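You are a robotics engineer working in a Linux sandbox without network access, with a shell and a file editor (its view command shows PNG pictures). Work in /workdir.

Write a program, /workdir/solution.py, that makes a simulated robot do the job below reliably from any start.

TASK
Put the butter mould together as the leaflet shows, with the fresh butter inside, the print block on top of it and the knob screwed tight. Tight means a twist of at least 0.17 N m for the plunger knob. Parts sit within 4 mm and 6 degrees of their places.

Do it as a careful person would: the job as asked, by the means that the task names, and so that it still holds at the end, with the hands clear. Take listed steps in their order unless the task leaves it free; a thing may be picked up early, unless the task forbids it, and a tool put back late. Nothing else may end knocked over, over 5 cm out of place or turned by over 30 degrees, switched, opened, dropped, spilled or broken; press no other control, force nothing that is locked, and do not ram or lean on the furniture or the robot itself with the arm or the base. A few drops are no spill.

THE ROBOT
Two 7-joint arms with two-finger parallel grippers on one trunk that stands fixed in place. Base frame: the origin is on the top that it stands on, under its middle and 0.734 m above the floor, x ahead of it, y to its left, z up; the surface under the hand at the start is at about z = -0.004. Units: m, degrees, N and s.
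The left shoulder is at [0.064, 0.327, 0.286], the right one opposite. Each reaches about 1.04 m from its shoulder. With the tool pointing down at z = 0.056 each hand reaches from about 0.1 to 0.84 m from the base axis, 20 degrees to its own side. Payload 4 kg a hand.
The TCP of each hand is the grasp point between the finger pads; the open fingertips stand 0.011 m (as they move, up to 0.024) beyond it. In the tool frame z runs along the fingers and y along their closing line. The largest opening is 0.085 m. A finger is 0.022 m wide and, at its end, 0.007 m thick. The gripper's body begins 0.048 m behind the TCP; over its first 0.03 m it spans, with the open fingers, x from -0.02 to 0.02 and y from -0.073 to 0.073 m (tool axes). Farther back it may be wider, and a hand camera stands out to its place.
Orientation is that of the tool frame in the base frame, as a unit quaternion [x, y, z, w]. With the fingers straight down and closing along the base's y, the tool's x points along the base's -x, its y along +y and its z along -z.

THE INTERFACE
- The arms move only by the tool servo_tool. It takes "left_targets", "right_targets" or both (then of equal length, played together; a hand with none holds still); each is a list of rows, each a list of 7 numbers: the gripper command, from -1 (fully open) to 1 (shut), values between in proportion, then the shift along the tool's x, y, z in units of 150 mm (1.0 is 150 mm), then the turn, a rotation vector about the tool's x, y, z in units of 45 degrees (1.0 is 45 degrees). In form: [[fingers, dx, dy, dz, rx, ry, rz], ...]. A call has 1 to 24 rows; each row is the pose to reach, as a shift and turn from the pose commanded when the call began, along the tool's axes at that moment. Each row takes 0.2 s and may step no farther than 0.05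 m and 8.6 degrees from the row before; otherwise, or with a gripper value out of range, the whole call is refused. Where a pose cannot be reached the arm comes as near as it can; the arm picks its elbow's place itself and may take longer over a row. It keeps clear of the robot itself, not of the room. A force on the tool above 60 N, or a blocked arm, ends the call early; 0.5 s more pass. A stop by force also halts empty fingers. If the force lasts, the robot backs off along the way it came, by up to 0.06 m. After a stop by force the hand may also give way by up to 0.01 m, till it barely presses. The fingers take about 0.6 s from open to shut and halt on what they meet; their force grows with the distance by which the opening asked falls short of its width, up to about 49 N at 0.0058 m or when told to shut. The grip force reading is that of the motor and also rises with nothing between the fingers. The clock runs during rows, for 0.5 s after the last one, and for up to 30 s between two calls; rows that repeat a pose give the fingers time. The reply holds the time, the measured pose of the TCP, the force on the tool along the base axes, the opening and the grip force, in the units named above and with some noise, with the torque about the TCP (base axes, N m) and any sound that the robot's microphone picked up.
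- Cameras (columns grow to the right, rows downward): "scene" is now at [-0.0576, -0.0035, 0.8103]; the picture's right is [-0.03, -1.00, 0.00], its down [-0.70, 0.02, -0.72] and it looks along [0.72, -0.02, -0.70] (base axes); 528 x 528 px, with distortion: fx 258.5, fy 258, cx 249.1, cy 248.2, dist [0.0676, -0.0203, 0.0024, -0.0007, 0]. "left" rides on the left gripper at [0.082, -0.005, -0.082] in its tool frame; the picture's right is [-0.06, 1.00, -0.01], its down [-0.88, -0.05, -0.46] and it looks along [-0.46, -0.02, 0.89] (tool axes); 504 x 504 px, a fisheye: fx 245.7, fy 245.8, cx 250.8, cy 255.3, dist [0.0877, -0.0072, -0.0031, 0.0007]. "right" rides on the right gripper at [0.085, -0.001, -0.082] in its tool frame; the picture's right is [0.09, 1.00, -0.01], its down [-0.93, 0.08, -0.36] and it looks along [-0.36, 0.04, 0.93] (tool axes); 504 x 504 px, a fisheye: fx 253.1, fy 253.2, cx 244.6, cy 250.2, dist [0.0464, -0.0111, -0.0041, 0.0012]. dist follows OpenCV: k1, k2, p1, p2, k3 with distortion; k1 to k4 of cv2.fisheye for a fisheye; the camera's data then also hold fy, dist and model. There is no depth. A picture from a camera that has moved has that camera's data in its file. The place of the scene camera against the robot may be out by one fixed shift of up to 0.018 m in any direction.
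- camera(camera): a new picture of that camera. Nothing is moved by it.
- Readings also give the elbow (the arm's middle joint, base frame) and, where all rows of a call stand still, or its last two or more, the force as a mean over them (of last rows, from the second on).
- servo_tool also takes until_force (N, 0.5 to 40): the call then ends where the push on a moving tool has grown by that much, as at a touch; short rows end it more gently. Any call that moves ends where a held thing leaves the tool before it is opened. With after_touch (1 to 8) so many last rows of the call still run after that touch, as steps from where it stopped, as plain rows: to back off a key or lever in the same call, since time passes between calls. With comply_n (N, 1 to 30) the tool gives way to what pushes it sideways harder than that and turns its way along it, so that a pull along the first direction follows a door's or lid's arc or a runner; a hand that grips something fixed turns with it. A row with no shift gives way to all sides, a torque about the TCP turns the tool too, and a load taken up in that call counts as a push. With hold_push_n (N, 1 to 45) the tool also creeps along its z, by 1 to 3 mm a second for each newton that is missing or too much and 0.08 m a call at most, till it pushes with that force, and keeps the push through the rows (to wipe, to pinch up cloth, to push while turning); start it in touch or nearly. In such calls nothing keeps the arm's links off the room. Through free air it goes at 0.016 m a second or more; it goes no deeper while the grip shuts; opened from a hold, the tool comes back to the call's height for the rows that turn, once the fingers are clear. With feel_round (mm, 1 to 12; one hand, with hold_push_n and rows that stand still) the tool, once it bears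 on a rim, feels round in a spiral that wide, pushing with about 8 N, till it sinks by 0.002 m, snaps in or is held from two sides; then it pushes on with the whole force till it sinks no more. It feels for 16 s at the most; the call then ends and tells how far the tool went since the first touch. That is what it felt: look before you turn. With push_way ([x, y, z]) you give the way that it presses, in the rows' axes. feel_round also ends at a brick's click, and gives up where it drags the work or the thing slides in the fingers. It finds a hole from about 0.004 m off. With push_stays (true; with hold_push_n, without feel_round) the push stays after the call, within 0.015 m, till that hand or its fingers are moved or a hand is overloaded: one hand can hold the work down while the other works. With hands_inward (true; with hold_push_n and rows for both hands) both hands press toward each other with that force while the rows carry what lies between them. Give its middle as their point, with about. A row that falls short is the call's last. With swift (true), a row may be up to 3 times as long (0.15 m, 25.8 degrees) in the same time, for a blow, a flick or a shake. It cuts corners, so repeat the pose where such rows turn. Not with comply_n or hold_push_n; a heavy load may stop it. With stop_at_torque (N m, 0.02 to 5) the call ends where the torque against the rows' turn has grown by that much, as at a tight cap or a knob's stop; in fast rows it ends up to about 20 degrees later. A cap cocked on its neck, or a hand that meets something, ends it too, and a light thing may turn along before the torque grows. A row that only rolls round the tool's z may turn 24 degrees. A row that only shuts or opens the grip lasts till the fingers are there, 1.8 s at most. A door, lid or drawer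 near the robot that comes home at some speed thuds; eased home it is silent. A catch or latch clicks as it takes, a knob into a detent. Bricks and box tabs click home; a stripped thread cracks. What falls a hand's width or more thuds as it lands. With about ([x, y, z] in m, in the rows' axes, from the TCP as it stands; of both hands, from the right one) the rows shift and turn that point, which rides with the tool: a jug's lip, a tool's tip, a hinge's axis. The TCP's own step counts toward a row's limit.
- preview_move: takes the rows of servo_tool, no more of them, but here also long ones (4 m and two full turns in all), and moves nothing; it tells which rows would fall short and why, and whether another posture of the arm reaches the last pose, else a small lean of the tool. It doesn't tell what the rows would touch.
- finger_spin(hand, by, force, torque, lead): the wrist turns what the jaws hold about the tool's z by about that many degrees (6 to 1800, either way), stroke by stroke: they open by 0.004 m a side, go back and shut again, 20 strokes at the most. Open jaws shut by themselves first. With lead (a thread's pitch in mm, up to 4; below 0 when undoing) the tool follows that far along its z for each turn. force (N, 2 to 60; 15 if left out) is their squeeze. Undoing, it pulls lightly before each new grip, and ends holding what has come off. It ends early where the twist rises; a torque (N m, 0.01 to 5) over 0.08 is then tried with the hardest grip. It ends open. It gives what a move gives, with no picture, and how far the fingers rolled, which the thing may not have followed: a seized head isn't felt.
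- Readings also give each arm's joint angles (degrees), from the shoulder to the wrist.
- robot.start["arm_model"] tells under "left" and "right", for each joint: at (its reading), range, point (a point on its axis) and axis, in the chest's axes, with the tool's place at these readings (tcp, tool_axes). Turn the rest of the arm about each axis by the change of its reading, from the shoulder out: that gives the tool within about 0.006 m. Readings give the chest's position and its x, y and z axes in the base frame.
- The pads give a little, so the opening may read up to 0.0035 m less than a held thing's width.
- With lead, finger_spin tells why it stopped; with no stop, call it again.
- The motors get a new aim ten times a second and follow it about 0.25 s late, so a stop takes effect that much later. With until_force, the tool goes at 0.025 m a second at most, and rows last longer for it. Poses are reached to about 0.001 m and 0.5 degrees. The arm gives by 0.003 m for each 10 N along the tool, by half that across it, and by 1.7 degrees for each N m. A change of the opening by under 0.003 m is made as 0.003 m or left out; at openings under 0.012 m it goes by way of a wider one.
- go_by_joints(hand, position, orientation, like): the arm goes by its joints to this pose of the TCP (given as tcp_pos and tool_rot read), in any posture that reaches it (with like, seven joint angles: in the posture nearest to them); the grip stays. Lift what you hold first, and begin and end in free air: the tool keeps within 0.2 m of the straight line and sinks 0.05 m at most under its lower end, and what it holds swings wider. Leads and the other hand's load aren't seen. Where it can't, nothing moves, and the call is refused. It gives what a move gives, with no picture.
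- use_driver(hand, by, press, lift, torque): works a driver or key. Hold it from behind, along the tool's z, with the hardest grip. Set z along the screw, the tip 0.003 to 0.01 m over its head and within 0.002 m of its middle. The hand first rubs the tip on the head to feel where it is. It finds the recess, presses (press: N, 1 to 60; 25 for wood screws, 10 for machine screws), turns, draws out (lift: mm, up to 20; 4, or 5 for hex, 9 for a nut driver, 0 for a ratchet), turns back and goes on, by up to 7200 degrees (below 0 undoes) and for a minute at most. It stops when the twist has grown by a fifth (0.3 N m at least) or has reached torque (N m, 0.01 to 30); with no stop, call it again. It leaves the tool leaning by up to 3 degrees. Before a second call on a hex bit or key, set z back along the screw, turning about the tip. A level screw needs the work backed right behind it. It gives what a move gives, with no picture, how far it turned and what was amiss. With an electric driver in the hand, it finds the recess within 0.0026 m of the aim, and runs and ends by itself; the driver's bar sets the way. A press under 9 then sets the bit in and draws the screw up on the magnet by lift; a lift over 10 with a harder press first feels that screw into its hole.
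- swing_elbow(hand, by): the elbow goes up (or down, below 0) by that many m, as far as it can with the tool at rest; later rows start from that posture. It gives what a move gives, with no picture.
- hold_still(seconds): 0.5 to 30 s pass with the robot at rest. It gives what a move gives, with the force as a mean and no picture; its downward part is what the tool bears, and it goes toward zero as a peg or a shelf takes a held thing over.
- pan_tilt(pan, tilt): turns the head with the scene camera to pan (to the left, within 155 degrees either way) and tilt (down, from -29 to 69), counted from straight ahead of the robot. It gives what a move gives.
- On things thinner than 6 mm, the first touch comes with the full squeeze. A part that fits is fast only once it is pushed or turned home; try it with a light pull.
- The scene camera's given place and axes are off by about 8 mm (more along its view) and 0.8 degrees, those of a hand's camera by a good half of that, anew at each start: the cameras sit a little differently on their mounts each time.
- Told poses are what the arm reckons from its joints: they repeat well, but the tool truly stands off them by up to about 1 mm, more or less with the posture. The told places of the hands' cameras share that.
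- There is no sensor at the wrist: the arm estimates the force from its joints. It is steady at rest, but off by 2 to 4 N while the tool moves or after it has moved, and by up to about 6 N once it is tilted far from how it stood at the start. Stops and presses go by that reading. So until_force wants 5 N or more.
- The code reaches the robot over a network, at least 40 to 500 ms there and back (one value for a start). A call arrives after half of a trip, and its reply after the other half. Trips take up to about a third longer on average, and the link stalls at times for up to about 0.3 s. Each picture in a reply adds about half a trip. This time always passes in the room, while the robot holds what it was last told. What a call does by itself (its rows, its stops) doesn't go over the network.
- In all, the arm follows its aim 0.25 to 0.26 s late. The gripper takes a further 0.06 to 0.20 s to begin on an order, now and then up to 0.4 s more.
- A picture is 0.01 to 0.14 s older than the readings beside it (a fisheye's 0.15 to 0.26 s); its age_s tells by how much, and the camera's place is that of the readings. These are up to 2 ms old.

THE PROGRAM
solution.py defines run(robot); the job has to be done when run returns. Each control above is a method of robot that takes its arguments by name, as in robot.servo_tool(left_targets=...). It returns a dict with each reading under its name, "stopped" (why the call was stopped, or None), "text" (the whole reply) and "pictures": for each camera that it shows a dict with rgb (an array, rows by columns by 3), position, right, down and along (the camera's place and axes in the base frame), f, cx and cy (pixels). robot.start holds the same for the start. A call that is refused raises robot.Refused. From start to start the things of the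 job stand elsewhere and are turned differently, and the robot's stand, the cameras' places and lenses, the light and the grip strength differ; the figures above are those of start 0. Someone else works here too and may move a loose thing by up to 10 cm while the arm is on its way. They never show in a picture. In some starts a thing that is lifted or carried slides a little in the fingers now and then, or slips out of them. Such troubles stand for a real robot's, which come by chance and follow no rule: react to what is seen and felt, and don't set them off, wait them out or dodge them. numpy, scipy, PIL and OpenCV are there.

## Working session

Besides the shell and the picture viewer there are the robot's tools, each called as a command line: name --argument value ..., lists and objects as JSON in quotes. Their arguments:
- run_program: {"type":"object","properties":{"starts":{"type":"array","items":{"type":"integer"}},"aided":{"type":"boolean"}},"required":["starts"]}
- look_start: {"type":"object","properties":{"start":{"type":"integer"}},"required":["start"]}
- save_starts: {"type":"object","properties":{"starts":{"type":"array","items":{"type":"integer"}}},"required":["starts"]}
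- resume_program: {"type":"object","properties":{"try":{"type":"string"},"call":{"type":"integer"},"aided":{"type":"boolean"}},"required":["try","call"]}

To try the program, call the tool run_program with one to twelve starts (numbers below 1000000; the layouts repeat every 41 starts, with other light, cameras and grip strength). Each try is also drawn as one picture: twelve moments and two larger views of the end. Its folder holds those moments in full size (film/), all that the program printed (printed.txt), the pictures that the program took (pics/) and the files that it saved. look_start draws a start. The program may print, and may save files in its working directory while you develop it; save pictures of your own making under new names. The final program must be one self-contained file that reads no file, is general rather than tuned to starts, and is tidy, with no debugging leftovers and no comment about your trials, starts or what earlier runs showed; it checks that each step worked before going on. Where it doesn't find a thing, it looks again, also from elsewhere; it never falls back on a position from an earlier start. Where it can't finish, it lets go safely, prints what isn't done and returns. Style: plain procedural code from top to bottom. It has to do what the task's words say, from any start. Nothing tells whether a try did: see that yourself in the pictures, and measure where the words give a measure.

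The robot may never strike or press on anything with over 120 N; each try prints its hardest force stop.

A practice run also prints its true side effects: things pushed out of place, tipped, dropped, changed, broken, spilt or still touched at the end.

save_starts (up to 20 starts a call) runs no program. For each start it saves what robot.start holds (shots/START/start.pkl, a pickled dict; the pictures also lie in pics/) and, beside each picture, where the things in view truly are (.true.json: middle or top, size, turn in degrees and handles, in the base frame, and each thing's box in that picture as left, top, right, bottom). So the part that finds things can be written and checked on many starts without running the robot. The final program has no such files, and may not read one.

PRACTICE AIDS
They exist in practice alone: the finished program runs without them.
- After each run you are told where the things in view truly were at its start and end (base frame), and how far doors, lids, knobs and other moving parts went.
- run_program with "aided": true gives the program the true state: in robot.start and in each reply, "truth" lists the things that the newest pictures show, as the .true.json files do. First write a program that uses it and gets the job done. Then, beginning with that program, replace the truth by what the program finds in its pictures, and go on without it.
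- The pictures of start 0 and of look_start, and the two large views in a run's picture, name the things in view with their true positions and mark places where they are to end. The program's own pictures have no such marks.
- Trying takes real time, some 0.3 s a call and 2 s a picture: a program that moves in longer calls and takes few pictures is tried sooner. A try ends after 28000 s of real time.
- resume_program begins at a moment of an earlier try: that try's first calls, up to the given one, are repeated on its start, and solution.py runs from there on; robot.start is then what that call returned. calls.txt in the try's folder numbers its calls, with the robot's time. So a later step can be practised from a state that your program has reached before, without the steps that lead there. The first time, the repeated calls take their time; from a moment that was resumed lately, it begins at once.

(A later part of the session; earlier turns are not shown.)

```bash
cd /workdir && cat src/d_motion.py src/e_survey.py
```

```text
# ---------------------------------------------------------------- the arms

SHOULDER = {"left": np.array([0.06, 0.329, 0.2858]), "right": np.array([0.06, -0.329, 0.2858])}
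JOINT_SIGNS = {"left": (-1, 1, 1, 1, 1, 1, 1), "right": (1, 1, -1, 1, -1, 1, -1)}
JOINT_LIMITS = (165, 120, 165, 141, 165, 113, 166)
UPPER_ARM, FOREARM, WRIST = 0.4208, 0.3143, 0.3095
WIDE_OPEN = 0.085
CARRY_HEIGHT, HIGH = 0.19, 0.38
PARKED = {"left": shift(0.42, 0.48, HIGH) @ turn(Z, 203) @ turn(Y, 180),
          "right": shift(0.42, -0.44, HIGH) @ turn(Z, 163) @ turn(Y, 180)}
EDGE_POINTS = np.array([way for way in product(np.linspace(0, 1, 9), repeat=3) if sum(0 < s < 1 for s in way) < 2])


def joint_angles(hand, pose, roll):
    """The elbow-up joint angles for a pose, with the upper arm rolled by so many degrees. None if out of range."""
    wrist = moved(pose, -WRIST * Z) - SHOULDER[hand]
    cosine = (wrist @ wrist - UPPER_ARM ** 2 - FOREARM ** 2) / (2 * UPPER_ARM * FOREARM)
    if abs(cosine) > 0.93:
        return None
    bend, roll, radius = np.arccos(cosine), np.radians(roll), norm(wrist[:2])
    ahead, aside = FOREARM * np.sin(bend) * np.array([np.cos(roll), np.sin(roll)])
    if abs(aside) > 0.9 * radius:
        return None
    swing = np.arctan2(wrist[1], wrist[0]) - np.arcsin(aside / radius)
    pitch = np.arctan2(np.sqrt(radius ** 2 - aside ** 2), wrist[2]) - np.arctan2(ahead, UPPER_ARM + FOREARM * cosine)
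    forearm = Rotation.from_euler("ZYZ", [swing, pitch, roll]) * Rotation.from_euler("y", bend)
    rest = forearm.as_matrix().T @ pose[:3, :3] * (-1, -1, 1)
    angles = np.degrees([swing, pitch, roll, bend, np.arctan2(rest[1, 2], rest[0, 2]),
                         np.arccos(np.clip(rest[2, 2], -1, 1)), np.arctan2(rest[2, 1], -rest[2, 0])])
    return angles * JOINT_SIGNS[hand] if (np.abs(angles) < JOINT_LIMITS).all() else None


def posture(hand, *poses):
    """Joint angles for the first pose from which the arm reaches the others too. None if there are none."""
    for roll in (0, 18, -18, 36, -36):
        found = [joint_angles(hand, pose, roll) for pose in poses]
        if all(angles is not None for angles in found) and np.ptp(found, axis=0).max() < 90:
            return found[0]
    return None


def within_reach(hand, pose):
    """The pose itself, or else the nearest one that the arm can take clear of the leaflet."""
    outward = (moved(pose, -WRIST * Z) - SHOULDER[hand]) * (1, 1, 0)
    to_ease = outward * (0.45 / norm(outward) - 1)
    for share, yaw in product(np.linspace(0, 1, 21), (0, 15, -15)):
        near = shift(*share * to_ease) @ about(pose[:3, 3], turn(Z, yaw)) @ pose
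        while near[2, 3] < HIGH - 0.01 and not clear_of_leaflet(near, 0.03):
            near = shift(z=0.01) @ near
        if posture(hand, near) is not None:
            return near
    raise RuntimeError(f"the {hand} hand can't get near {np.round(pose[:3, 3], 2)}")


def at_height(pose, z):
    return shift(z=z - pose[2, 3]) @ pose


def above(hand, pose, z=CARRY_HEIGHT):
    """The pose at the carrying height, drawn toward the shoulder if the arm would be stretched too far."""
    raised = at_height(pose, z)
    wrist = moved(raised, -WRIST * Z) - SHOULDER[hand]
    farthest = np.sqrt(0.715 ** 2 - wrist[2] ** 2)
    return shift(*wrist[:2] * min(0, farthest / norm(wrist[:2]) - 1)) @ raised


def backed(pose, distance):
    """The tool's pose drawn upward along the faces of its pads."""
    way = Z - pose[2, 1] * pose[:3, 1]
    return shift(*distance * way / norm(way)) @ pose


def gap_between(pose, boxes, other_pose, other_boxes):
    """The least gap between two sets of boxes, judged by points along their edges."""
    def gap(pose, boxes, solids):
        points = boxes[:, None, :, 0] + EDGE_POINTS * np.ptp(boxes, axis=2)[:, None]
        return gap_to_boxes(moved(pose, points.reshape(-1, 3)), solids).min()

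    relative = inv(other_pose) @ pose
    return min(gap(relative, boxes, other_boxes), gap(inv(relative), other_boxes, boxes))


def is_clear(pose, boxes, obstacles, margin):
    nearest_first = sorted(obstacles, key=lambda part: norm((part.pose - pose)[:, 3]))
    return all(gap_between(pose, boxes, part.pose, solid(part.kind)) > margin for part in nearest_first)


def clear_of_leaflet(pose, margin):
    return job.leaflet.pose is None or is_clear(pose, hand_boxes(WIDE_OPEN), [job.leaflet], margin)


def tool(hand):
    pose = shift(*job.reply[f"{hand}_tcp_pos"])
    pose[:3, :3] = Rotation.from_quat(job.reply[f"{hand}_tool_rot"]).as_matrix()
    return pose


def opening(hand):
    return job.reply[f"{hand}_gripper_width"]


def call(control, **arguments):
    """Works a control of the robot; a held part goes with its hand. True unless the call was stopped."""
    held = job.held
    in_hand = inv(tool(held.hand)) @ held.part.pose if held else None
    try:
        job.reply = getattr(job.robot, control)(**arguments)
    except job.robot.Refused as refusal:
        job.aimed = {hand: tool(hand) for hand in HANDS}
        raise RuntimeError(f"{control} was refused: {refusal}") from refusal
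    for hand in HANDS:
        if job.reply["stopped"] or control == "finger_spin" or norm((tool(hand) - job.aimed[hand])[:, 3]) > 0.006:
            job.aimed[hand] = tool(hand)
    if held:
        held.part.pose = tool(held.hand) @ in_hand
        if opening(held.hand) < held.width - 0.006 or job.reply[f"{held.hand}_finger_force"] < 0.8:
            job.held, job.doubted = None, [held.part]
            raise RuntimeError(f"the {held.part.kind} slipped out of the fingers")
    return not job.reply["stopped"]


def servo_row(width, way):
    fingers = np.clip(1 - 2 * width / WIDE_OPEN, -1, 1)
    return np.r_[fingers, way[:3, 3] / 0.15, np.degrees(rotation_vector(way)) / 45].tolist()


def follow(hand, poses, **options):
    """Moves a hand through poses, one a row. True unless something stopped it."""
    rows = [servo_row(job.asked[hand], inv(job.aimed[hand]) @ pose) for pose in poses]
    job.aimed[hand] = poses[-1]
    return call("servo_tool", **{f"{hand}_targets": rows}, **options)


def move(hand, goal, step=0.03, **options):
    """Moves a hand straight to a pose, at a speed of one step a row."""
    start = job.aimed[hand]
    way = np.r_[(inv(start) @ goal)[:3, 3], rotation_vector(inv(start) @ goal)]
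    count = int(np.clip(np.ceil(max(norm(way[:3]) / step, np.degrees(norm(way[3:])) / 5)), 1, 24))
    return follow(hand, [start @ twist(way * row / count) for row in range(1, count + 1)], **options)


def set_fingers(hand, width, rows=1):
    """Brings the jaws to an opening, evenly over so many rows."""
    widths, job.asked[hand] = np.linspace(job.asked[hand], width, rows + 1)[1:], width
    call("servo_tool", **{f"{hand}_targets": [servo_row(width, np.eye(4)) for width in widths]})


def rise(hand, z=CARRY_HEIGHT):
    if tool(hand)[2, 3] < z - 0.002:
        move(hand, above(hand, job.aimed[hand], z), 0.02)


def travel(hand, goal, *later):
    """Goes to a pose in free air, over the leaflet if that is near the way, ready for the later poses."""
    stops = [(goal, *later)]
    line = np.linspace(tool(hand)[:3, 3], goal[:3, 3], 20)
    if job.leaflet.pose is None or gap_to_boxes(moved(inv(job.leaflet.pose), line), solid("leaflet")).min() < 0.1:
        stops[:0] = [(within_reach(hand, at_height(pose, HIGH)),) for pose in (tool(hand), goal)
                     if pose[2, 3] < HIGH - 0.03]
    for poses in stops:
        pose, angles = poses[0], posture(hand, *poses)
        if angles is None:
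            raise RuntimeError(f"the {hand} hand can't reach {np.round(pose[:3, 3], 2)}")
        job.aimed[hand] = pose
        if not call("go_by_joints", hand=hand, position=pose[:3, 3].tolist(), like=angles.tolist(),
                    orientation=Rotation.from_matrix(pose[:3, :3]).as_quat().tolist()):
            raise RuntimeError(f"the {hand} arm stopped: {job.reply['stopped']}")


def park(hand):
    if norm(tool(hand)[:3, 3] - PARKED[hand][:3, 3]) > 0.01:
        rise(hand)
        travel(hand, PARKED[hand])


def look(*cameras):
    """New views from these cameras, taken with the robot at rest."""
    call("hold_still", seconds=0.5)
    hands = [(tool(hand), opening(hand)) for hand in HANDS]
    return [make_view(camera, job.robot.camera(camera=camera)["pictures"][camera], hands) for camera in cameras]


def viewpoint(centre, x, y, z, yaw, tilt=0):
    """The tool's pose with its camera at x, y, z from centre, facing toward yaw and tipped up by tilt."""
    return centre @ shift(x, y, z) @ turn(Z, yaw) @ turn(Y, 180 - tilt) @ shift(-0.08, 0, 0.08)


def skeleton(hand, pose):
    """Points along the middle of the forearm and the hand."""
    swing, pitch = np.radians(posture(hand, within_reach(hand, pose)) * JOINT_SIGNS[hand])[:2]
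    elbow = SHOULDER[hand] + Rotation.from_euler("ZY", [swing, pitch]).apply(UPPER_ARM * Z)
    wrist = moved(pose, -WRIST * Z)
    return np.vstack([np.linspace(elbow, wrist, 8), np.linspace(wrist, pose[:3, 3], 8)])


def watch(hand, point, route):
    """Brings the idle hand's camera to bear on a point, clear of the poses on the other hand's route."""
    ends = [skeleton(OTHER[hand], pose) for pose in (tool(OTHER[hand]), *route)]
    swept = np.vstack([np.linspace(a, b, 10).reshape(-1, 3) for a, b in zip(ends, ends[1:])])
    for distance, bearing in product((0.34, 0.39, 0.44), (60, 45, 75, 90, 30, 105)):
        centre = shift(*point[:2]) @ turn(Z, bearing * np.sign(SHOULDER[hand][1]))
        pose = viewpoint(centre, distance, 0, 0.28, 180, 32)
        if (posture(hand, pose) is not None and clear_of_leaflet(pose, 0.05)
                and norm(swept[:, None] - skeleton(hand, pose), axis=2).min() > 0.21):
            if norm((tool(hand) - pose)[:, 3]) > 0.02:
                rise(hand)
                travel(hand, pose)
            return
    park(hand)


def look_from(hand, poses):
    """Views from the hand's camera at these poses, visited in the order that turns the wrist least."""
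    park(OTHER[hand])
    rise(hand)
    poses = sorted((within_reach(hand, pose) for pose in poses), key=lambda pose: posture(hand, pose)[6])
    first, last = (abs(posture(hand, poses[end])[6] - job.reply[f"{hand}_joint angles"][6]) for end in (0, -1))
    views = []
    for pose in poses if first < last else poses[::-1]:
        travel(hand, pose)
        views += look(hand)
    return views


# ---------------------------------------------------------------- learning where everything is

FOUND = 0.55
RESTING = spread((4, 4, 0.05), (0.05, 0.05, 4))


def missing():
    return [part for part in job.loose if part.pose is None]


def settle(part):
    """A part that nearly stands on the board does stand on it."""
    level = job.base.pose[2, 3]
    if lean(part.pose[:3, 2]) < 3.5 and abs(part.pose[2, 3] - level) < 0.003:
        part.pose = shift(*moved(part.pose, 0.7 * size(part.kind)[2] * Z)[:2], level) @ turn(Z, heading(part.pose[:, 0]))


def identify(views, centre, half, rests=RESTS[:1]):
    """Seeks the parts whose place is unknown, on the board and then on the table beside it."""
    for rest, drop in product(rests, (0, scaled("board", 12))):
        for kinds in (("side", "end", "print block", "butter"), ("yoke", "knob")):
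            guesses = [guess for kind in kinds if kind in [part.kind for part in missing()]
                       for guess in candidates(views, kind, centre @ shift(z=-drop), half, rest)]
            dbg("identify", drop, [(g.kind, round(s, 2), mm(middle(g))) for s, g in guesses if s > 0.35])  #DBG
            for score, guess in sorted(guesses, key=lambda entry: -entry[0]):
                wanted = [part for part in missing() if part.kind == guess.kind]
                if wanted and score > FOUND and not overlaps(guess):
                    wanted[0].pose = guess.pose
                    settle(wanted[0])
                    if guess.kind == "side":
                        face_grooves(views, wanted[0])


def board_views(hand):
    way = 1 if hand == "left" else -1
    return look_from(hand, [viewpoint(job.board.pose, way * x, y, 0.315, yaw)
                            for x, (y, yaw) in product((0.1, 0.33), ((0.12, -90), (-0.14, 90)))])


def base_views(hand):
    way = 1 if hand == "left" else -1
    places = ((0, 0.02, 0.225, -90, -15), (way * 0.13, 0, 0.21, 90 + way * 90, 20),
              (0, -0.13, 0.21, 90, 20), (-way * 0.06, 0, 0.225, 90 - way * 90, 0))
    return look_from(hand, [viewpoint(job.base.pose, *place) for place in places])


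def survey():
    """Finds the board, the base and the parts, and with them the parts' scale and how the cameras sit."""
    hands = [(tool(hand), opening(hand)) for hand in HANDS]
    views = [make_view(name, picture, hands) for name, picture in job.reply["pictures"].items()]
    for hand in HANDS:
        rise(hand, HIGH)
    for hand in HANDS:
        park(hand)
    for pan, tilt in ((0, 58), (25, 50), (-25, 50)):
        call("pan_tilt", pan=pan, tilt=tilt)
        views += look(*job.mount)
        find_board(views)
        if job.board.pose is not None:
            break
    else:
        raise RuntimeError("the work board is not to be seen")
    find_leaflet(views)
    dbg("board", mm(job.board.pose[:3, 3]), heading(job.board.pose[:, 0]), "leaflet", mm(job.leaflet.pose[:3, 3]), heading(job.leaflet.pose[:, 0]))  #DBG

    views = board_views("right") + board_views("left")
    tops = find_rectangles(views, "base", size("base")[:2], job.board.pose @ shift(z=0.03), (0.3, 0.22), 0.004, 1)
    if not tops:
        raise RuntimeError("the mould's base is not to be seen")
    job.base.pose = tops[0] @ shift(z=-0.03) @ FLIPS[int(tops[0][:, 0] @ job.board.pose[:, 0] < 0)]
    find_leaflet(views)
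    close = base_views("left") + base_views("right")
    fit(views + close, [job.base], [spread(10, (0.3, 0.3, 3))], (12, 12, 8, 6, 4, 3), calibrate=True)
    dbg("base", mm(job.base.pose[:3, 3]), heading(job.base.pose[:, 0]), match(views + close, job.base), job.scale)  #DBG
    if match(views + close, job.base) < FOUND:
        raise RuntimeError("the mould's base doesn't look as it should")

    job.board.pose = at_height(job.board.pose, job.base.pose[2, 3])
    ranges = np.arange(-0.05, 0.051, 0.004), np.arange(-0.04, 0.041, 0.004), np.arange(-4, 4.1, 0.5)
    job.board.pose = best_pose(views, job.board, [job.board.pose @ shift(x, y) @ turn(Z, yaw)
                                                  for x, y, yaw in product(*ranges)])
    fit(copies(views), [job.board], [spread((4, 4, 0.001), (0.001, 0.001, 1))])
    find_leaflet(views)
    dbg("board", mm(job.board.pose[:3, 3]), heading(job.board.pose[:, 0]), "leaflet", mm(job.leaflet.pose[:3, 3]), heading(job.leaflet.pose[:, 0]))  #DBG
    identify(views, job.board.pose, (0.5, 0.27))
    found = [part for part in [job.base, *job.loose] if part.pose is not None]
    fit(views + close, found, [spread(3, 3)] * len(found), (4, 3, 2, 2), calibrate=True)
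    for part in found:
        settle(part)
    dbg("survey scale", job.scale, [(p.kind, mm(middle(p)), round(heading(p.pose[:, 0]), 1), round(match(views, p), 2)) for p in found])  #DBG


def track(views, part, belief, least, guesses=()):
    """Measures a part anew near where it was. False, and nothing changed, if it matches by less than least."""
    before = part.pose
    starts = [(0.06, before, (2, 2, 2)), (0, before, (10, 8, 6, 4, 3, 2))]
    if guesses:
        starts.append((0, best_pose(views, part, guesses), (3, 2, 2, 2)))
    results = []
    for trust, start, reaches in starts:
        part.pose, tried = start, copies(views)
        fit(tried, [part], [belief], reaches)
        score = match(tried, part) or 0.0
        results.append((score + trust, score, part.pose))
    _, score, pose = max(results, key=lambda result: result[0])
    dbg("track", part.kind, " | ".join("%s%.2f %s" % ("*" if r[2] is pose else "", r[1], delta(before, r[2]) if r[2] is pose else "") for r in results))  #DBG
    part.pose = pose if score >= least else before
    return score >= least


def views_around(hand, centre, yaws):
    outward = heading(centre[:3, 3] - SHOULDER[hand])
    return look_from(hand, [viewpoint(centre @ turn(Z, outward + yaw), -0.12, 0, 0.29, 0) for yaw in yaws])


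def seek(part):
    """Finds a part whose place is in doubt: first from around that place, then from all over the board."""
    views = []
    if part.pose is not None:
        centre = at_height(shift(*middle(part)), job.board.pose[2, 3])
        hand = min(HANDS, key=lambda hand: norm(tool(hand)[:2, 3] - centre[:2, 3]))
        views = views_around(hand, centre, (45, 135, 225, 315))
        if track(views, part, spread(4, 4), 0.6):
            settle(part)
            return
        part.pose = None
        identify(views, centre, (0.24, 0.24), RESTS)
    if part.pose is None:
        identify(views + board_views("right") + board_views("left"), job.board.pose, (0.58, 0.36), RESTS)
    if part.pose is None:
        raise RuntimeError(f"the {part.kind} is not to be found")
```

```bash
cd /workdir && cat src/f_job.py
```

```text
# ---------------------------------------------------------------- the mould

# The leaflet's steps: the kind of part, and its x, y, z (mm) and yaw on the base.
SEATS = [("side", 0, -33, 18, 0), ("side", 0, 33, 18, 180), ("end", -55, 0, 30, 90), ("end", 55, 0, 30, 90),
         ("yoke", -75, 0, 61, 90), ("yoke", 75, 0, 61, 90), ("butter", 0, 0, 30, 0),
         ("print block", 0, 0, 70, 0), ("knob", 0, 0, 98, 0)]
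# In mm: how far above its seat a part begins to go in, and how far above it the fingers may let go.
WAY_IN = {"side": 12, "end": 54, "yoke": 23, "butter": 54, "print block": 14, "knob": 12}
LET_GO = {"side": 4, "end": 10, "yoke": 6, "butter": 35, "print block": 6, "knob": 10.5}
THREAD_LENGTH, THREAD_PITCH = 8.5, 1.25
TIGHT = 0.35


def seated(*kinds):
    return [part for part in job.loose if part.seat and (not kinds or part.kind in kinds)]


def open_seats():
    return [seat for seat in SEATS if seat not in [part.seat for part in job.loose]]


def seat_pose(seat):
    """Where a part belongs; the ends and yokes follow the sides, which have some play, and the knob its stud."""
    kind, x, y, z, yaw = seat
    if kind == "knob" and seated("print block"):
        return seated("print block")[0].pose @ shift(z=size("print block")[2])
    frame, skew = job.base.pose, 0
    if kind in ("end", "yoke") and len(seated("side")) == 2:
        far, near = (moved(inv(frame) @ side.pose, size("side")[2] * Z)
                     for side in sorted(seated("side"), key=lambda side: side.seat))
        frame, skew = frame @ shift(*(far + near)[:2] / 2), heading(near - far) - 90
    return frame @ shift(*scaled(kind, (x, y, z))) @ turn(Z, yaw + skew)


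def nearest_turn(part, seat):
    """Of the poses in which a part fits its seat, the one turned least from its own."""
    place = seat_pose(seat)
    yaw = heading((inv(place) @ part.pose)[:, 0])
    return place @ turn(Z, {"side": 0, "knob": yaw}.get(part.kind, 180 * round(yaw / 180)))


def sits(part, seat):
    """Whether a part is in its seat; the knob may still stand up on the thread."""
    place = new_part(part.kind, nearest_turn(part, seat))
    off = middle(part) - middle(place)
    dbg("sits", seat, mm(off), delta(place.pose, part.pose))  #DBG
    height, angle = (0.012, 8) if part.kind == "knob" else (0.002, 4.5)
    return norm(off[:2]) < 0.0033 and -0.006 < off[2] < height and angle_between(place.pose, part.pose) < angle


def track_mould(views):
    """Measures the base anew, also if it was moved, and with it a held part and those that guide it in."""
    before, belief = job.base.pose, spread((3, 3, 0.05), (0.01, 0.01, 2))
    if not track(views, job.base, belief, 0.6):
        steps = np.arange(-0.12, 0.121, 0.005)
        grid = [before @ shift(x, y) for x, y in product(steps, steps)]
        guesses = [best_pose(views, job.base, [pose @ turn(Z, yaw) for pose in grid]) for yaw in range(-45, 46, 3)]
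        if not track(views, job.base, belief, 0.4, guesses):
            raise RuntimeError("the mould is not where it was")
    for part in seated():
        part.pose = job.base.pose @ inv(before) @ part.pose
    guides = seated("side", "print block")
    parts, beliefs = [job.base, *guides], [belief] + [spread((0.5, 0.5, 0.01), (0.05, 0.05, 0.3))] * len(guides)
    if job.held:
        parts, beliefs = parts + [job.held.part], beliefs + [spread(1, (0.1, 1, 0.3), tool(job.held.hand))]
    was = parts[-1].pose  #DBG
    fit(views, parts, beliefs, (2, 2, 2))
    dbg("guides", [delta(nearest_turn(p, p.seat), p.pose) for p in guides], "last", delta(was, parts[-1].pose))  #DBG


# ---------------------------------------------------------------- choosing a grip

# In mm: how far the fingertips go over a part.
GRIP_DEPTH = {"side": 24, "end": 22, "yoke": 10.5, "butter": 15, "print block": 12.5, "knob": 23}


def grip_frames(kind):
    """Turns of a part's frame that put y along a line to close the jaws on, and z toward the hand."""
    lines = [turn(Z, yaw) for yaw in range(0, 180, 15)] if kind == "knob" else [np.eye(4), turn(Z, 90), turn(X, 90)]
    return [line @ turn(Y, face) @ turn(Z, flip) for line in lines for face in (0, 90, 180, 270) for flip in (0, 180)]


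def grips(kind):
    """The ways to hold a part, each with the tool's pose in the part's frame.

    For more reach the hand may come at a yoke askew; the jaws then tip it into line.
    """
    for core, frame in product(cores(kind), grip_frames(kind)):
        length, width, height = norm(frame[:3, :3].T * np.ptp(core, axis=1), axis=1)
        if width > 0.07:
            continue
        can_place = frame[2, 2] > 0.9 and abs(width - size(kind)[1]) < 0.001
        offsets = (0,) if kind == "knob" else (0, 0.1, -0.1, 0.2, -0.2, 0.3, -0.3)
        leans = [(tilt, 0) for tilt in range(-48, 49, 12)] + [(0, 8), (0, -8), (0, 15), (0, -15)] * (kind == "yoke")
        for offset, share, (tilt, askew) in product(offsets, (1, 0.7), leans):
            depth = share * min(scaled(kind, GRIP_DEPTH[kind]), height - 0.002)
            corner = 0.008 * np.cos(np.radians(tilt)) + 0.011 * abs(np.sin(np.radians(tilt)))
            pads = shift(*core.mean(1)) @ frame @ shift(offset * length, 0, height / 2 - depth + corner)
            pose, approach = (pads @ turn(Y, 180 + tilt) @ turn(X, roll) @ shift(z=0.008 - finger_reach(width))
                              for roll in (0, askew))
            cost = abs(offset) * (25 if kind == "butter" else 10) + 6 * (1 - share) + abs(tilt) / 20 + abs(askew) / 6
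            yield SimpleNamespace(pose=pose, approach=approach, width=width, can_place=can_place, cost=cost)


def reach_cost(hand, pose):
    """How awkward it is for a hand to come down to a pose from the carrying height; infinite if it can't."""
    angles = posture(hand, pose, backed(pose, 0.04), above(hand, pose)) if lean(-pose[:3, 2]) < 55 else None
    if angles is None:
        return np.inf
    across = max(0, -pose[1, 3] * np.sign(SHOULDER[hand][1]))
    return lean(-pose[:3, 2]) / 20 + abs(angles[2]) / 30 + (angles[6] / 200) ** 2 + 4 * across


def ways_to_take(parts, choice, toward):
    """The ways to pick up one of the parts with one of the grips, easiest first."""
    ways = []
    for grip, part, hand in product(choice, parts, HANDS):
        cost = grip.cost + reach_cost(hand, part.pose @ grip.approach) + 2 * norm(middle(part) - toward)
        if cost < np.inf:
            ways += [SimpleNamespace(cost=cost + extra, part=part, hand=hand, grip=grip, gape=grip.width + play)
                     for extra, play in ((0, min(0.024, WIDE_OPEN - grip.width)), (0.8, 0.008))]
    for way in sorted(ways, key=lambda way: way.cost):
        part, shut = way.part, hand_boxes(way.grip.width + 0.002)
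        pose = part.pose @ way.grip.approach
        if (is_clear(part.pose @ way.grip.pose, shut, [part], 0) and is_clear(pose, shut, others(part), 0.001)
                and all(is_clear(backed(pose, up), hand_boxes(way.gape), others(part), 0.0015) for up in (0, 0.03))):
            yield way


def pose_at_seat(hand, part, grip_pose, width, seat):
    """The easiest pose of the tool with a part, held that way, in its seat. None if the hand doesn't fit there."""
    yaws = range(0, 360, {"side": 360, "knob": 30}.get(part.kind, 180))
    homes = sorted((seat_pose(seat) @ turn(Z, yaw) @ grip_pose for yaw in yaws), key=lambda home: reach_cost(hand, home))
    for home in homes:
        highest = shift(z=scaled(part.kind, LET_GO[part.kind])) @ home
        if reach_cost(hand, home) < np.inf and can_open(highest, width, part):
            return home
    return None


def can_open(pose, width, part):
    return all(is_clear(pose, hand_boxes(width + play), others(part), 0.0005) for play in (0, 0.008))


# ---------------------------------------------------------------- taking and placing

def close_on(hand, part, grip):
    """Eases the jaws shut to a little under a part's width: some 20 N on wood, 3 N on the soft butter."""
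    least = 2.1 if part.kind == "butter" else 10
    for squeeze in (0.0022, 0.0025, 0.0028, 0.0032) if part.kind == "butter" else (0.0026, 0.004):
        set_fingers(hand, grip.width - squeeze + 0.006)
        set_fingers(hand, grip.width - squeeze, 20 if part.kind == "butter" else 1)
        force = job.reply[f"{hand}_finger_force"]
        dbg("grip", part.kind, mm(grip.width), mm(opening(hand)), force)  #DBG
        if force > least:
            break
    if not (force > least and -0.0055 < opening(hand) - grip.width < 0.003):
        raise RuntimeError(f"the fingers missed the {part.kind}")
    off = inv(part.pose @ grip.approach) @ tool(hand)
    part.pose = tool(hand) @ inv(grip.pose @ twist([off[0, 3], 0, off[2, 3], 0, rotation_vector(off)[1], 0]))
    job.held = SimpleNamespace(hand=hand, part=part, width=grip.width)


def let_go(hand):
    """Opens the jaws a little, draws the hand clear of what they held, and opens them wide."""
    if job.held and job.held.hand == hand:
        job.held = None
    set_fingers(hand, min(opening(hand) + 0.009, WIDE_OPEN))
    if job.held:
        move(hand, job.aimed[hand] @ shift(z=-0.07), 0.01)
    elif tool(hand)[2, 3] < CARRY_HEIGHT - 0.01:
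        move(hand, backed(job.aimed[hand], 0.04), 0.01)
    set_fingers(hand, WIDE_OPEN)


def track_held(views):
    """Measures how the held part lies between the pads, where it may have slid and turned."""
    hand, part = job.held.hand, job.held.part
    pads = tool(hand) @ shift(z=finger_reach(job.held.width) - 0.008)
    for step, least in ((1, 0.6), (2, 0.4)):
        slides = step * np.arange(-0.012, 0.0121, 0.002)
        turns = [turn(Y, pitch) @ inv(pads) @ part.pose for pitch in step * np.arange(-20, 21, 2.5)]
        guesses = [pads @ shift(x, 0, z) @ turned for x, z, turned in product(slides, slides, turns)]
        if track(views, part, spread((2, 1, 2), (0.1, 3, 0.2), pads), least, guesses):
            return
    raise RuntimeError(f"the {part.kind} is not in the fingers as it was")


def pick(way):
    hand, part, grip = way.hand, way.part, way.grip
    dbg("pick", part.kind, hand, "cost %.2f" % way.cost, mm(middle(part)), delta(np.eye(4), grip.approach), way.gape)  #DBG
    job.doubted = [part]
    travel(hand, above(hand, part.pose @ grip.approach), part.pose @ grip.approach)
    for height in (0.04, 0.03):
        if not track(look(hand), part, RESTING, 0.5):
            raise RuntimeError(f"the {part.kind} is not where it was")
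        job.asked[hand] = WIDE_OPEN if height > 0.03 else way.gape
        move(hand, backed(part.pose @ grip.approach, height))
    if not move(hand, part.pose @ grip.approach, 0.004, until_force=8):
        raise RuntimeError(f"the fingers met something on their way to the {part.kind}")
    close_on(hand, part, grip)
    move(hand, shift(z=0.02) @ job.aimed[hand], 0.007)
    rise(hand)


def aim(seat):
    """Looks at the held part and the mould with both hands; gives the tool's pose with that part in its seat."""
    views = look(*HANDS)
    track_held(views)
    track_mould(views)
    return nearest_turn(job.held.part, seat) @ inv(job.held.part.pose) @ tool(job.held.hand)


def lower_in(seat, nudge):
    """Lowers the held part into its seat as far as the fingers fit. False if it meets something before that."""
    hand, part, width = job.held.hand, job.held.part, job.held.width
    home = shift(*job.base.pose[:3, :2] @ nudge / 1000) @ aim(seat)
    way_in, highest = scaled(part.kind, (WAY_IN[part.kind], LET_GO[part.kind]))
    stop = scaled("knob", THREAD_LENGTH - 1.5) if part.kind == "knob" else -0.0005
    while not can_open(shift(z=stop) @ home, width, part):
        stop += 0.0005
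        if stop > highest:
            raise RuntimeError(f"the {part.kind} has slid so that the fingers are in the way")
    move(hand, shift(z=way_in + 0.003) @ home, 0.004)
    move(hand, shift(z=stop) @ home, 0.002, until_force=8)
    short = part.pose[2, 3] - seat_pose(seat)[2, 3]
    dbg("lowered", part.kind, "stop", mm(stop), "short", mm(short), delta(nearest_turn(part, seat), part.pose))  #DBG
    if short < min(stop + 0.003, highest + 0.0007):
        return True
    move(hand, shift(z=way_in + 0.008) @ home, 0.008)
    return False


def catch_thread():
    """Rubs the knob round on the stud under a light push, so that it sinks onto the thread."""
    hand, knob = job.held.hand, job.held.part
    on_thread = seat_pose(SEATS[-1])[2, 3] + scaled("knob", THREAD_LENGTH)
    centre = at_height(job.aimed[hand], on_thread - 0.0015 + (tool(hand) - knob.pose)[2, 3])
    for radius in (0.0015, 0.003):
        follow(hand, [shift(*radius * turn(Z, yaw)[:3, 0]) @ centre for yaw in range(0, 400, 20)] + [centre])
        dbg("rubbed", mm(knob.pose[2, 3] - on_thread))  #DBG
        if knob.pose[2, 3] < on_thread + 0.0003:
            break


def place(seat):
    hand, part = job.held.hand, job.held.part
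    home = pose_at_seat(hand, part, inv(part.pose) @ tool(hand), job.held.width, seat)
    if home is None:
        raise RuntimeError(f"the {part.kind} can't be put in as it is held")
    travel(hand, above(hand, home, max(CARRY_HEIGHT, tool(hand)[2, 3])), home)
    watch(OTHER[hand], seat_pose(seat)[:3, 3], [home])
    move(hand, shift(z=scaled(part.kind, WAY_IN[part.kind] + 8)) @ aim(seat), 0.02)
    if part.kind != "butter":
        set_fingers(hand, 0)
    nudges = (0, 0), (0, 0), (0.7, 0), (-0.7, 0), (0, 0.8), (0, -0.8), (1.4, 0), (-1.4, 0)
    if not any(lower_in(seat, nudge) for nudge in nudges):
        raise RuntimeError(f"the {part.kind} doesn't go in")
    if part.kind == "knob":
        catch_thread()
    let_go(hand)
    part.pose = shift(z=scaled("knob", THREAD_LENGTH) * (part.kind == "knob")) @ nearest_turn(part, seat)
    views = look(*HANDS)
    track_mould(views)
    if not (track(views, part, spread(1, 1), 0.5) and sits(part, seat)):
        seek(part)
        if not sits(part, seat):
            raise RuntimeError(f"the {part.kind} doesn't sit in its place")
    part.seat, job.doubted = seat, []
    rise(hand)


def free_spots(hand, part, grip_pose):
    """Poses of the tool that set a held part down on the board, on the face away from the hand; easiest first."""
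    rest = inv(min(grip_frames(part.kind), key=lambda frame: frame[:, 2] @ grip_pose[:, 2]))
    half = np.abs(rest[:3, :3]) @ size(part.kind) / 2
    on_spot = shift(z=half[2]) @ rest @ shift(z=-size(part.kind)[2] / 2) @ grip_pose
    spots = []
    for x, y, yaw in product(np.arange(-0.33, 0.34, 0.03), np.arange(-0.12, 0.13, 0.02), range(0, 360, 90)):
        spot = job.board.pose @ shift(x, y) @ turn(Z, yaw)
        cost = reach_cost(hand, spot @ on_spot) + 5 * abs(norm(spot[:2, 3] - SHOULDER[hand][:2]) - 0.5)
        if cost < np.inf and (np.abs((x, y)) + np.abs(moved(turn(Z, yaw), half))[:2] < size("board")[:2] / 2).all():
            spots.append((cost, spot))
    for margin, (_, spot) in product((0.035, 0.02, 0.008), sorted(spots, key=lambda entry: entry[0])):
        room = np.array([[(-side, side) for side in half[:2] + margin] + [(0.002, 2 * half[2])]])
        if is_clear(spot, room, others(part), 0):
            yield spot @ on_spot


def set_down():
    hand, part = job.held.hand, job.held.part
    spots = free_spots(hand, part, inv(part.pose) @ tool(hand))
    spot = next((spot for spot in spots if can_open(spot, job.held.width, part)), None)
    if spot is None:
        raise RuntimeError(f"there is no room to put the {part.kind} down")
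    job.doubted = [part]
    park(OTHER[hand])
    rise(hand)
    travel(hand, above(hand, spot), spot)
    move(hand, shift(z=0.03) @ spot, 0.02)
    move(hand, spot, 0.002, until_force=7)
    let_go(hand)
    rise(hand)


# ---------------------------------------------------------------- turning a fallen part over

def meeting_pose(grip_poses):
    """Where to hold a part in the air so that both hands reach their grips on it. None if there is no such pose."""
    left, right = (-grip_poses[hand][:3, 2] for hand in ("left", "right"))
    across, up = (left - right) / norm(left - right), (left + right) / norm(left + right)
    level = np.eye(4)
    level[:3, :3] = np.cross(across, up), across, up
    level = level @ shift(*-sum(grip_poses.values())[:3, 3] / 2)
    for pitch, yaw, x in product((0, -30, 30), (0, 25, -25), (0.56, 0.48)):
        pose = shift(x, 0, 0.25) @ turn(Z, yaw) @ turn(Y, pitch) @ level
        if all(posture(hand, pose @ grip, pose @ grip @ shift(z=-0.08)) is not None
               and is_clear(pose @ grip, hand_boxes(WIDE_OPEN), [job.leaflet, *seated()], 0.04)
               for hand, grip in grip_poses.items()):
            return pose
    return None


def plan_handover(giver, part, held_at, width, seat):
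    """The other hand's grip to take a part over and seat it, and the part's pose meanwhile. None if there is none."""
    taker, alone = OTHER[giver], [new_part(part.kind, np.eye(4))]
    choice = [grip for grip in grips(part.kind) if grip.can_place and angle_between(grip.pose, grip.approach) < 1
              and -0.75 < grip.pose[:, 2] @ held_at[:, 2] < 0.2]
    for grip in sorted(choice, key=lambda grip: grip.cost):
        if all(gap_between(held_at @ shift(z=-away), hand_boxes(width + play), grip.pose @ shift(z=-short),
                           hand_boxes(grip.width + gape)) > 0.004
               for play, away, gape, short in ((0, 0, 0.014, 0), (0.009, 0, 0, 0), (0, 0, 0.014, 0.025),
                                               (0.009, 0.025, 0, 0))):
            pose = meeting_pose({giver: held_at, taker: grip.pose})
            if (pose is not None and is_clear(grip.pose, hand_boxes(grip.width + 0.002), alone, 0)
                    and pose_at_seat(taker, part, grip.pose, grip.width, seat) is not None):
                return grip, pose
    return None


def hand_over(seat):
    """Passes the held part to the other hand, which takes it by its top."""
    giver, taker, part = job.held.hand, OTHER[job.held.hand], job.held.part
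    held_at = inv(part.pose) @ tool(giver)
    plan = plan_handover(giver, part, held_at, job.held.width, seat)
    if plan is None:
        raise RuntimeError(f"the {part.kind} can't be passed on as it is held")
    grip, pose = plan
    dbg("handover", part.kind, "cost %.2f" % grip.cost, delta(np.eye(4), grip.pose))  #DBG
    travel(giver, pose @ held_at, pose @ held_at @ shift(z=-0.08))
    travel(taker, pose @ grip.pose @ shift(z=-0.08), pose @ grip.pose)
    track_held(look(*HANDS))
    job.asked[taker] = grip.width + 0.014
    move(taker, part.pose @ grip.pose @ shift(z=-0.035), 0.01)
    track_held(look(*HANDS))
    if not move(taker, part.pose @ grip.pose, 0.004, until_force=8):
        raise RuntimeError(f"the fingers met something on their way to the {part.kind}")
    close_on(taker, part, grip)
    let_go(giver)
    park(giver)


# ---------------------------------------------------------------- the leaflet's steps

def make_room(part):
    """Moves a part that is hemmed in to a free spot, or else its nearest neighbour."""
    near = [other for other in job.loose if not other.seat and norm(middle(other) - middle(part)) < 0.15]
    for other in sorted(near, key=lambda other: norm(middle(other) - middle(part))):
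        for way in ways_to_take([other], grips(other.kind), middle(other)):
            park(OTHER[way.hand])
            pick(way)
            set_down()
            return
    raise RuntimeError(f"no hand can take the {part.kind}")


def fill(seat):
    """Puts a part into a seat: directly, or by way of the other hand if it has fallen over."""
    kind, point = seat[0], seat_pose(seat)[:3, 3]
    parts = [part for part in job.loose if part.kind == kind and not part.seat]
    parts = [part for part in parts if lean(part.pose[:3, 2]) > 20] or parts
    for way in ways_to_take(parts, [grip for grip in grips(kind) if grip.can_place], point):
        home = pose_at_seat(way.hand, way.part, way.grip.pose, way.grip.width, seat)
        if home is not None:
            watch(OTHER[way.hand], point, [way.part.pose @ way.grip.approach, home])
            pick(way)
            place(seat)
            return
    for way in islice(ways_to_take(parts, grips(kind), point), 100):
        if plan_handover(way.hand, way.part, way.grip.pose, way.grip.width, seat):
            park(OTHER[way.hand])
            pick(way)
            hand_over(seat)
            place(seat)
            return
    make_room(parts[0])


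def hold_base():
    """Presses an end of the base down with the two spread fingertips of one hand; gives that hand."""
    for tilt, (hand, yaw) in product((40, 33), (("left", 0), ("right", 180), ("left", 180), ("right", 0))):
        tips = job.base.pose @ turn(Z, yaw) @ shift(*scaled("base", (95, 0, 37)))
        pose = tips @ turn(Y, 180 + tilt) @ turn(Z, 180) @ shift(z=-finger_reach(WIDE_OPEN))
        start = shift(z=0.03) @ pose @ shift(z=-0.06)
        if posture(hand, start, pose) is not None and clear_of_leaflet(start, 0.02):
            break
    else:
        raise RuntimeError("no hand can hold the mould's base")
    park(OTHER[hand])
    rise(hand)
    travel(hand, within_reach(hand, at_height(start, CARRY_HEIGHT)))
    travel(hand, start, pose)
    move(hand, shift(z=0.012) @ pose, 0.015)
    move(hand, pose, 0.004, until_force=8)
    follow(hand, [job.aimed[hand]] * 10, hold_push_n=15, push_way=(-pose[2, :3]).tolist(), push_stays=True)
    return hand


def release_base(hand):
    move(hand, shift(z=0.015) @ tool(hand), 0.005)
    move(hand, job.aimed[hand] @ shift(z=-0.06), 0.015)


def over_knob(hand):
    """The tool's pose for gripping the screwed-down knob, with the wrist wound back for half a turn."""
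    centred = job.base.pose @ shift(z=scaled("knob", SEATS[-1][3] + 17) + finger_reach(size("knob")[1]))
    poses = [centred @ turn(Z, yaw) @ turn(Y, 180) for yaw in range(0, 360, 10)]
    return min((pose for pose in poses if reach_cost(hand, pose) < np.inf),
               key=lambda pose: abs(posture(hand, pose)[6] * JOINT_SIGNS[hand][6] + 85))


def tighten():
    """Screws the knob down in half turns, centred on the mould anew for each, until a fresh grip turns it no more."""
    knob, stud = seated("knob")[0], moved(job.base.pose, scaled("knob", SEATS[-1][1:4]))
    width, pitch = size("knob")[1], scaled("knob", THREAD_PITCH)
    job.doubted = [knob]
    hand = OTHER[hold_base()]
    start = over_knob(hand)
    travel(hand, above(hand, start), start)
    height = knob.pose[2, 3] - stud[2]
    for _ in range(22):
        job.asked[hand] = width + 0.014
        move(hand, shift(z=max(height, 0)) @ start, 0.008)
        free = call("finger_spin", hand=hand, by=170, lead=float(1000 * pitch), torque=TIGHT)
        took_twist = "torque asked for" in str(job.reply["stopped"])
        if not free and (not took_twist or job.reply["fingers rolled"] < 30):
            break
        height -= pitch * job.reply["fingers rolled"] / 360
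    let_go(hand)
    release_base(OTHER[hand])
    watch(OTHER[hand], stud, [start])
    knob.pose = nearest_turn(knob, SEATS[-1])
    views = look(*HANDS)
    track_mould(views)
    down = track(views, knob, spread(1.5, 0.5), 0.5) and knob.pose[2, 3] - stud[2] < 0.002
    if not (took_twist and down):
        raise RuntimeError("the knob is not tight yet")
    job.tight, job.doubted = True, []


# ---------------------------------------------------------------- the job

def stand_clear():
    """Puts down what is still held and lifts both hands clear of the work."""
    for hand in HANDS:
        if not (job.held and job.held.hand == hand):
            if job.asked[hand] < WIDE_OPEN:
                let_go(hand)
            rise(hand)
    if job.held:
        set_down()


def settle_doubts():
    """Looks for the parts whose place is in doubt, and notes whether they sit in a seat."""
    while job.doubted or missing():
        part = (job.doubted or missing()).pop()
        part.seat = None
        seek(part)
        part.seat = next((seat for seat in open_seats() if seat[0] == part.kind and sits(part, seat)), None)


def run(robot):
    job.robot, job.reply, job.asked = robot, robot.start, dict.fromkeys(HANDS, WIDE_OPEN)
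    job.aimed = {hand: tool(hand) for hand in HANDS}
    job.held, job.doubted, job.tight = None, [], False
    job.scale, job.mount = 0.97, dict.fromkeys((*HANDS, "scene"), np.eye(4))
    job.board, job.leaflet, job.base = new_part("board"), new_part("leaflet"), new_part("base")
    job.loose = [new_part(seat[0]) for seat in SEATS]
    job.parts = [job.board, job.leaflet, job.base, *job.loose]
    survey()
    for _ in range(len(SEATS) + 6):
        try:
            stand_clear()
            settle_doubts()
            if not open_seats():
                tighten()
                break
            fill(open_seats()[0])
        except RuntimeError as trouble:
            dbg("TROUBLE", trouble)  #DBG
            print(trouble)
    stand_clear()
    for hand in HANDS:
        park(hand)
    print("done" if job.tight else f"not done: {open_seats()}")
```

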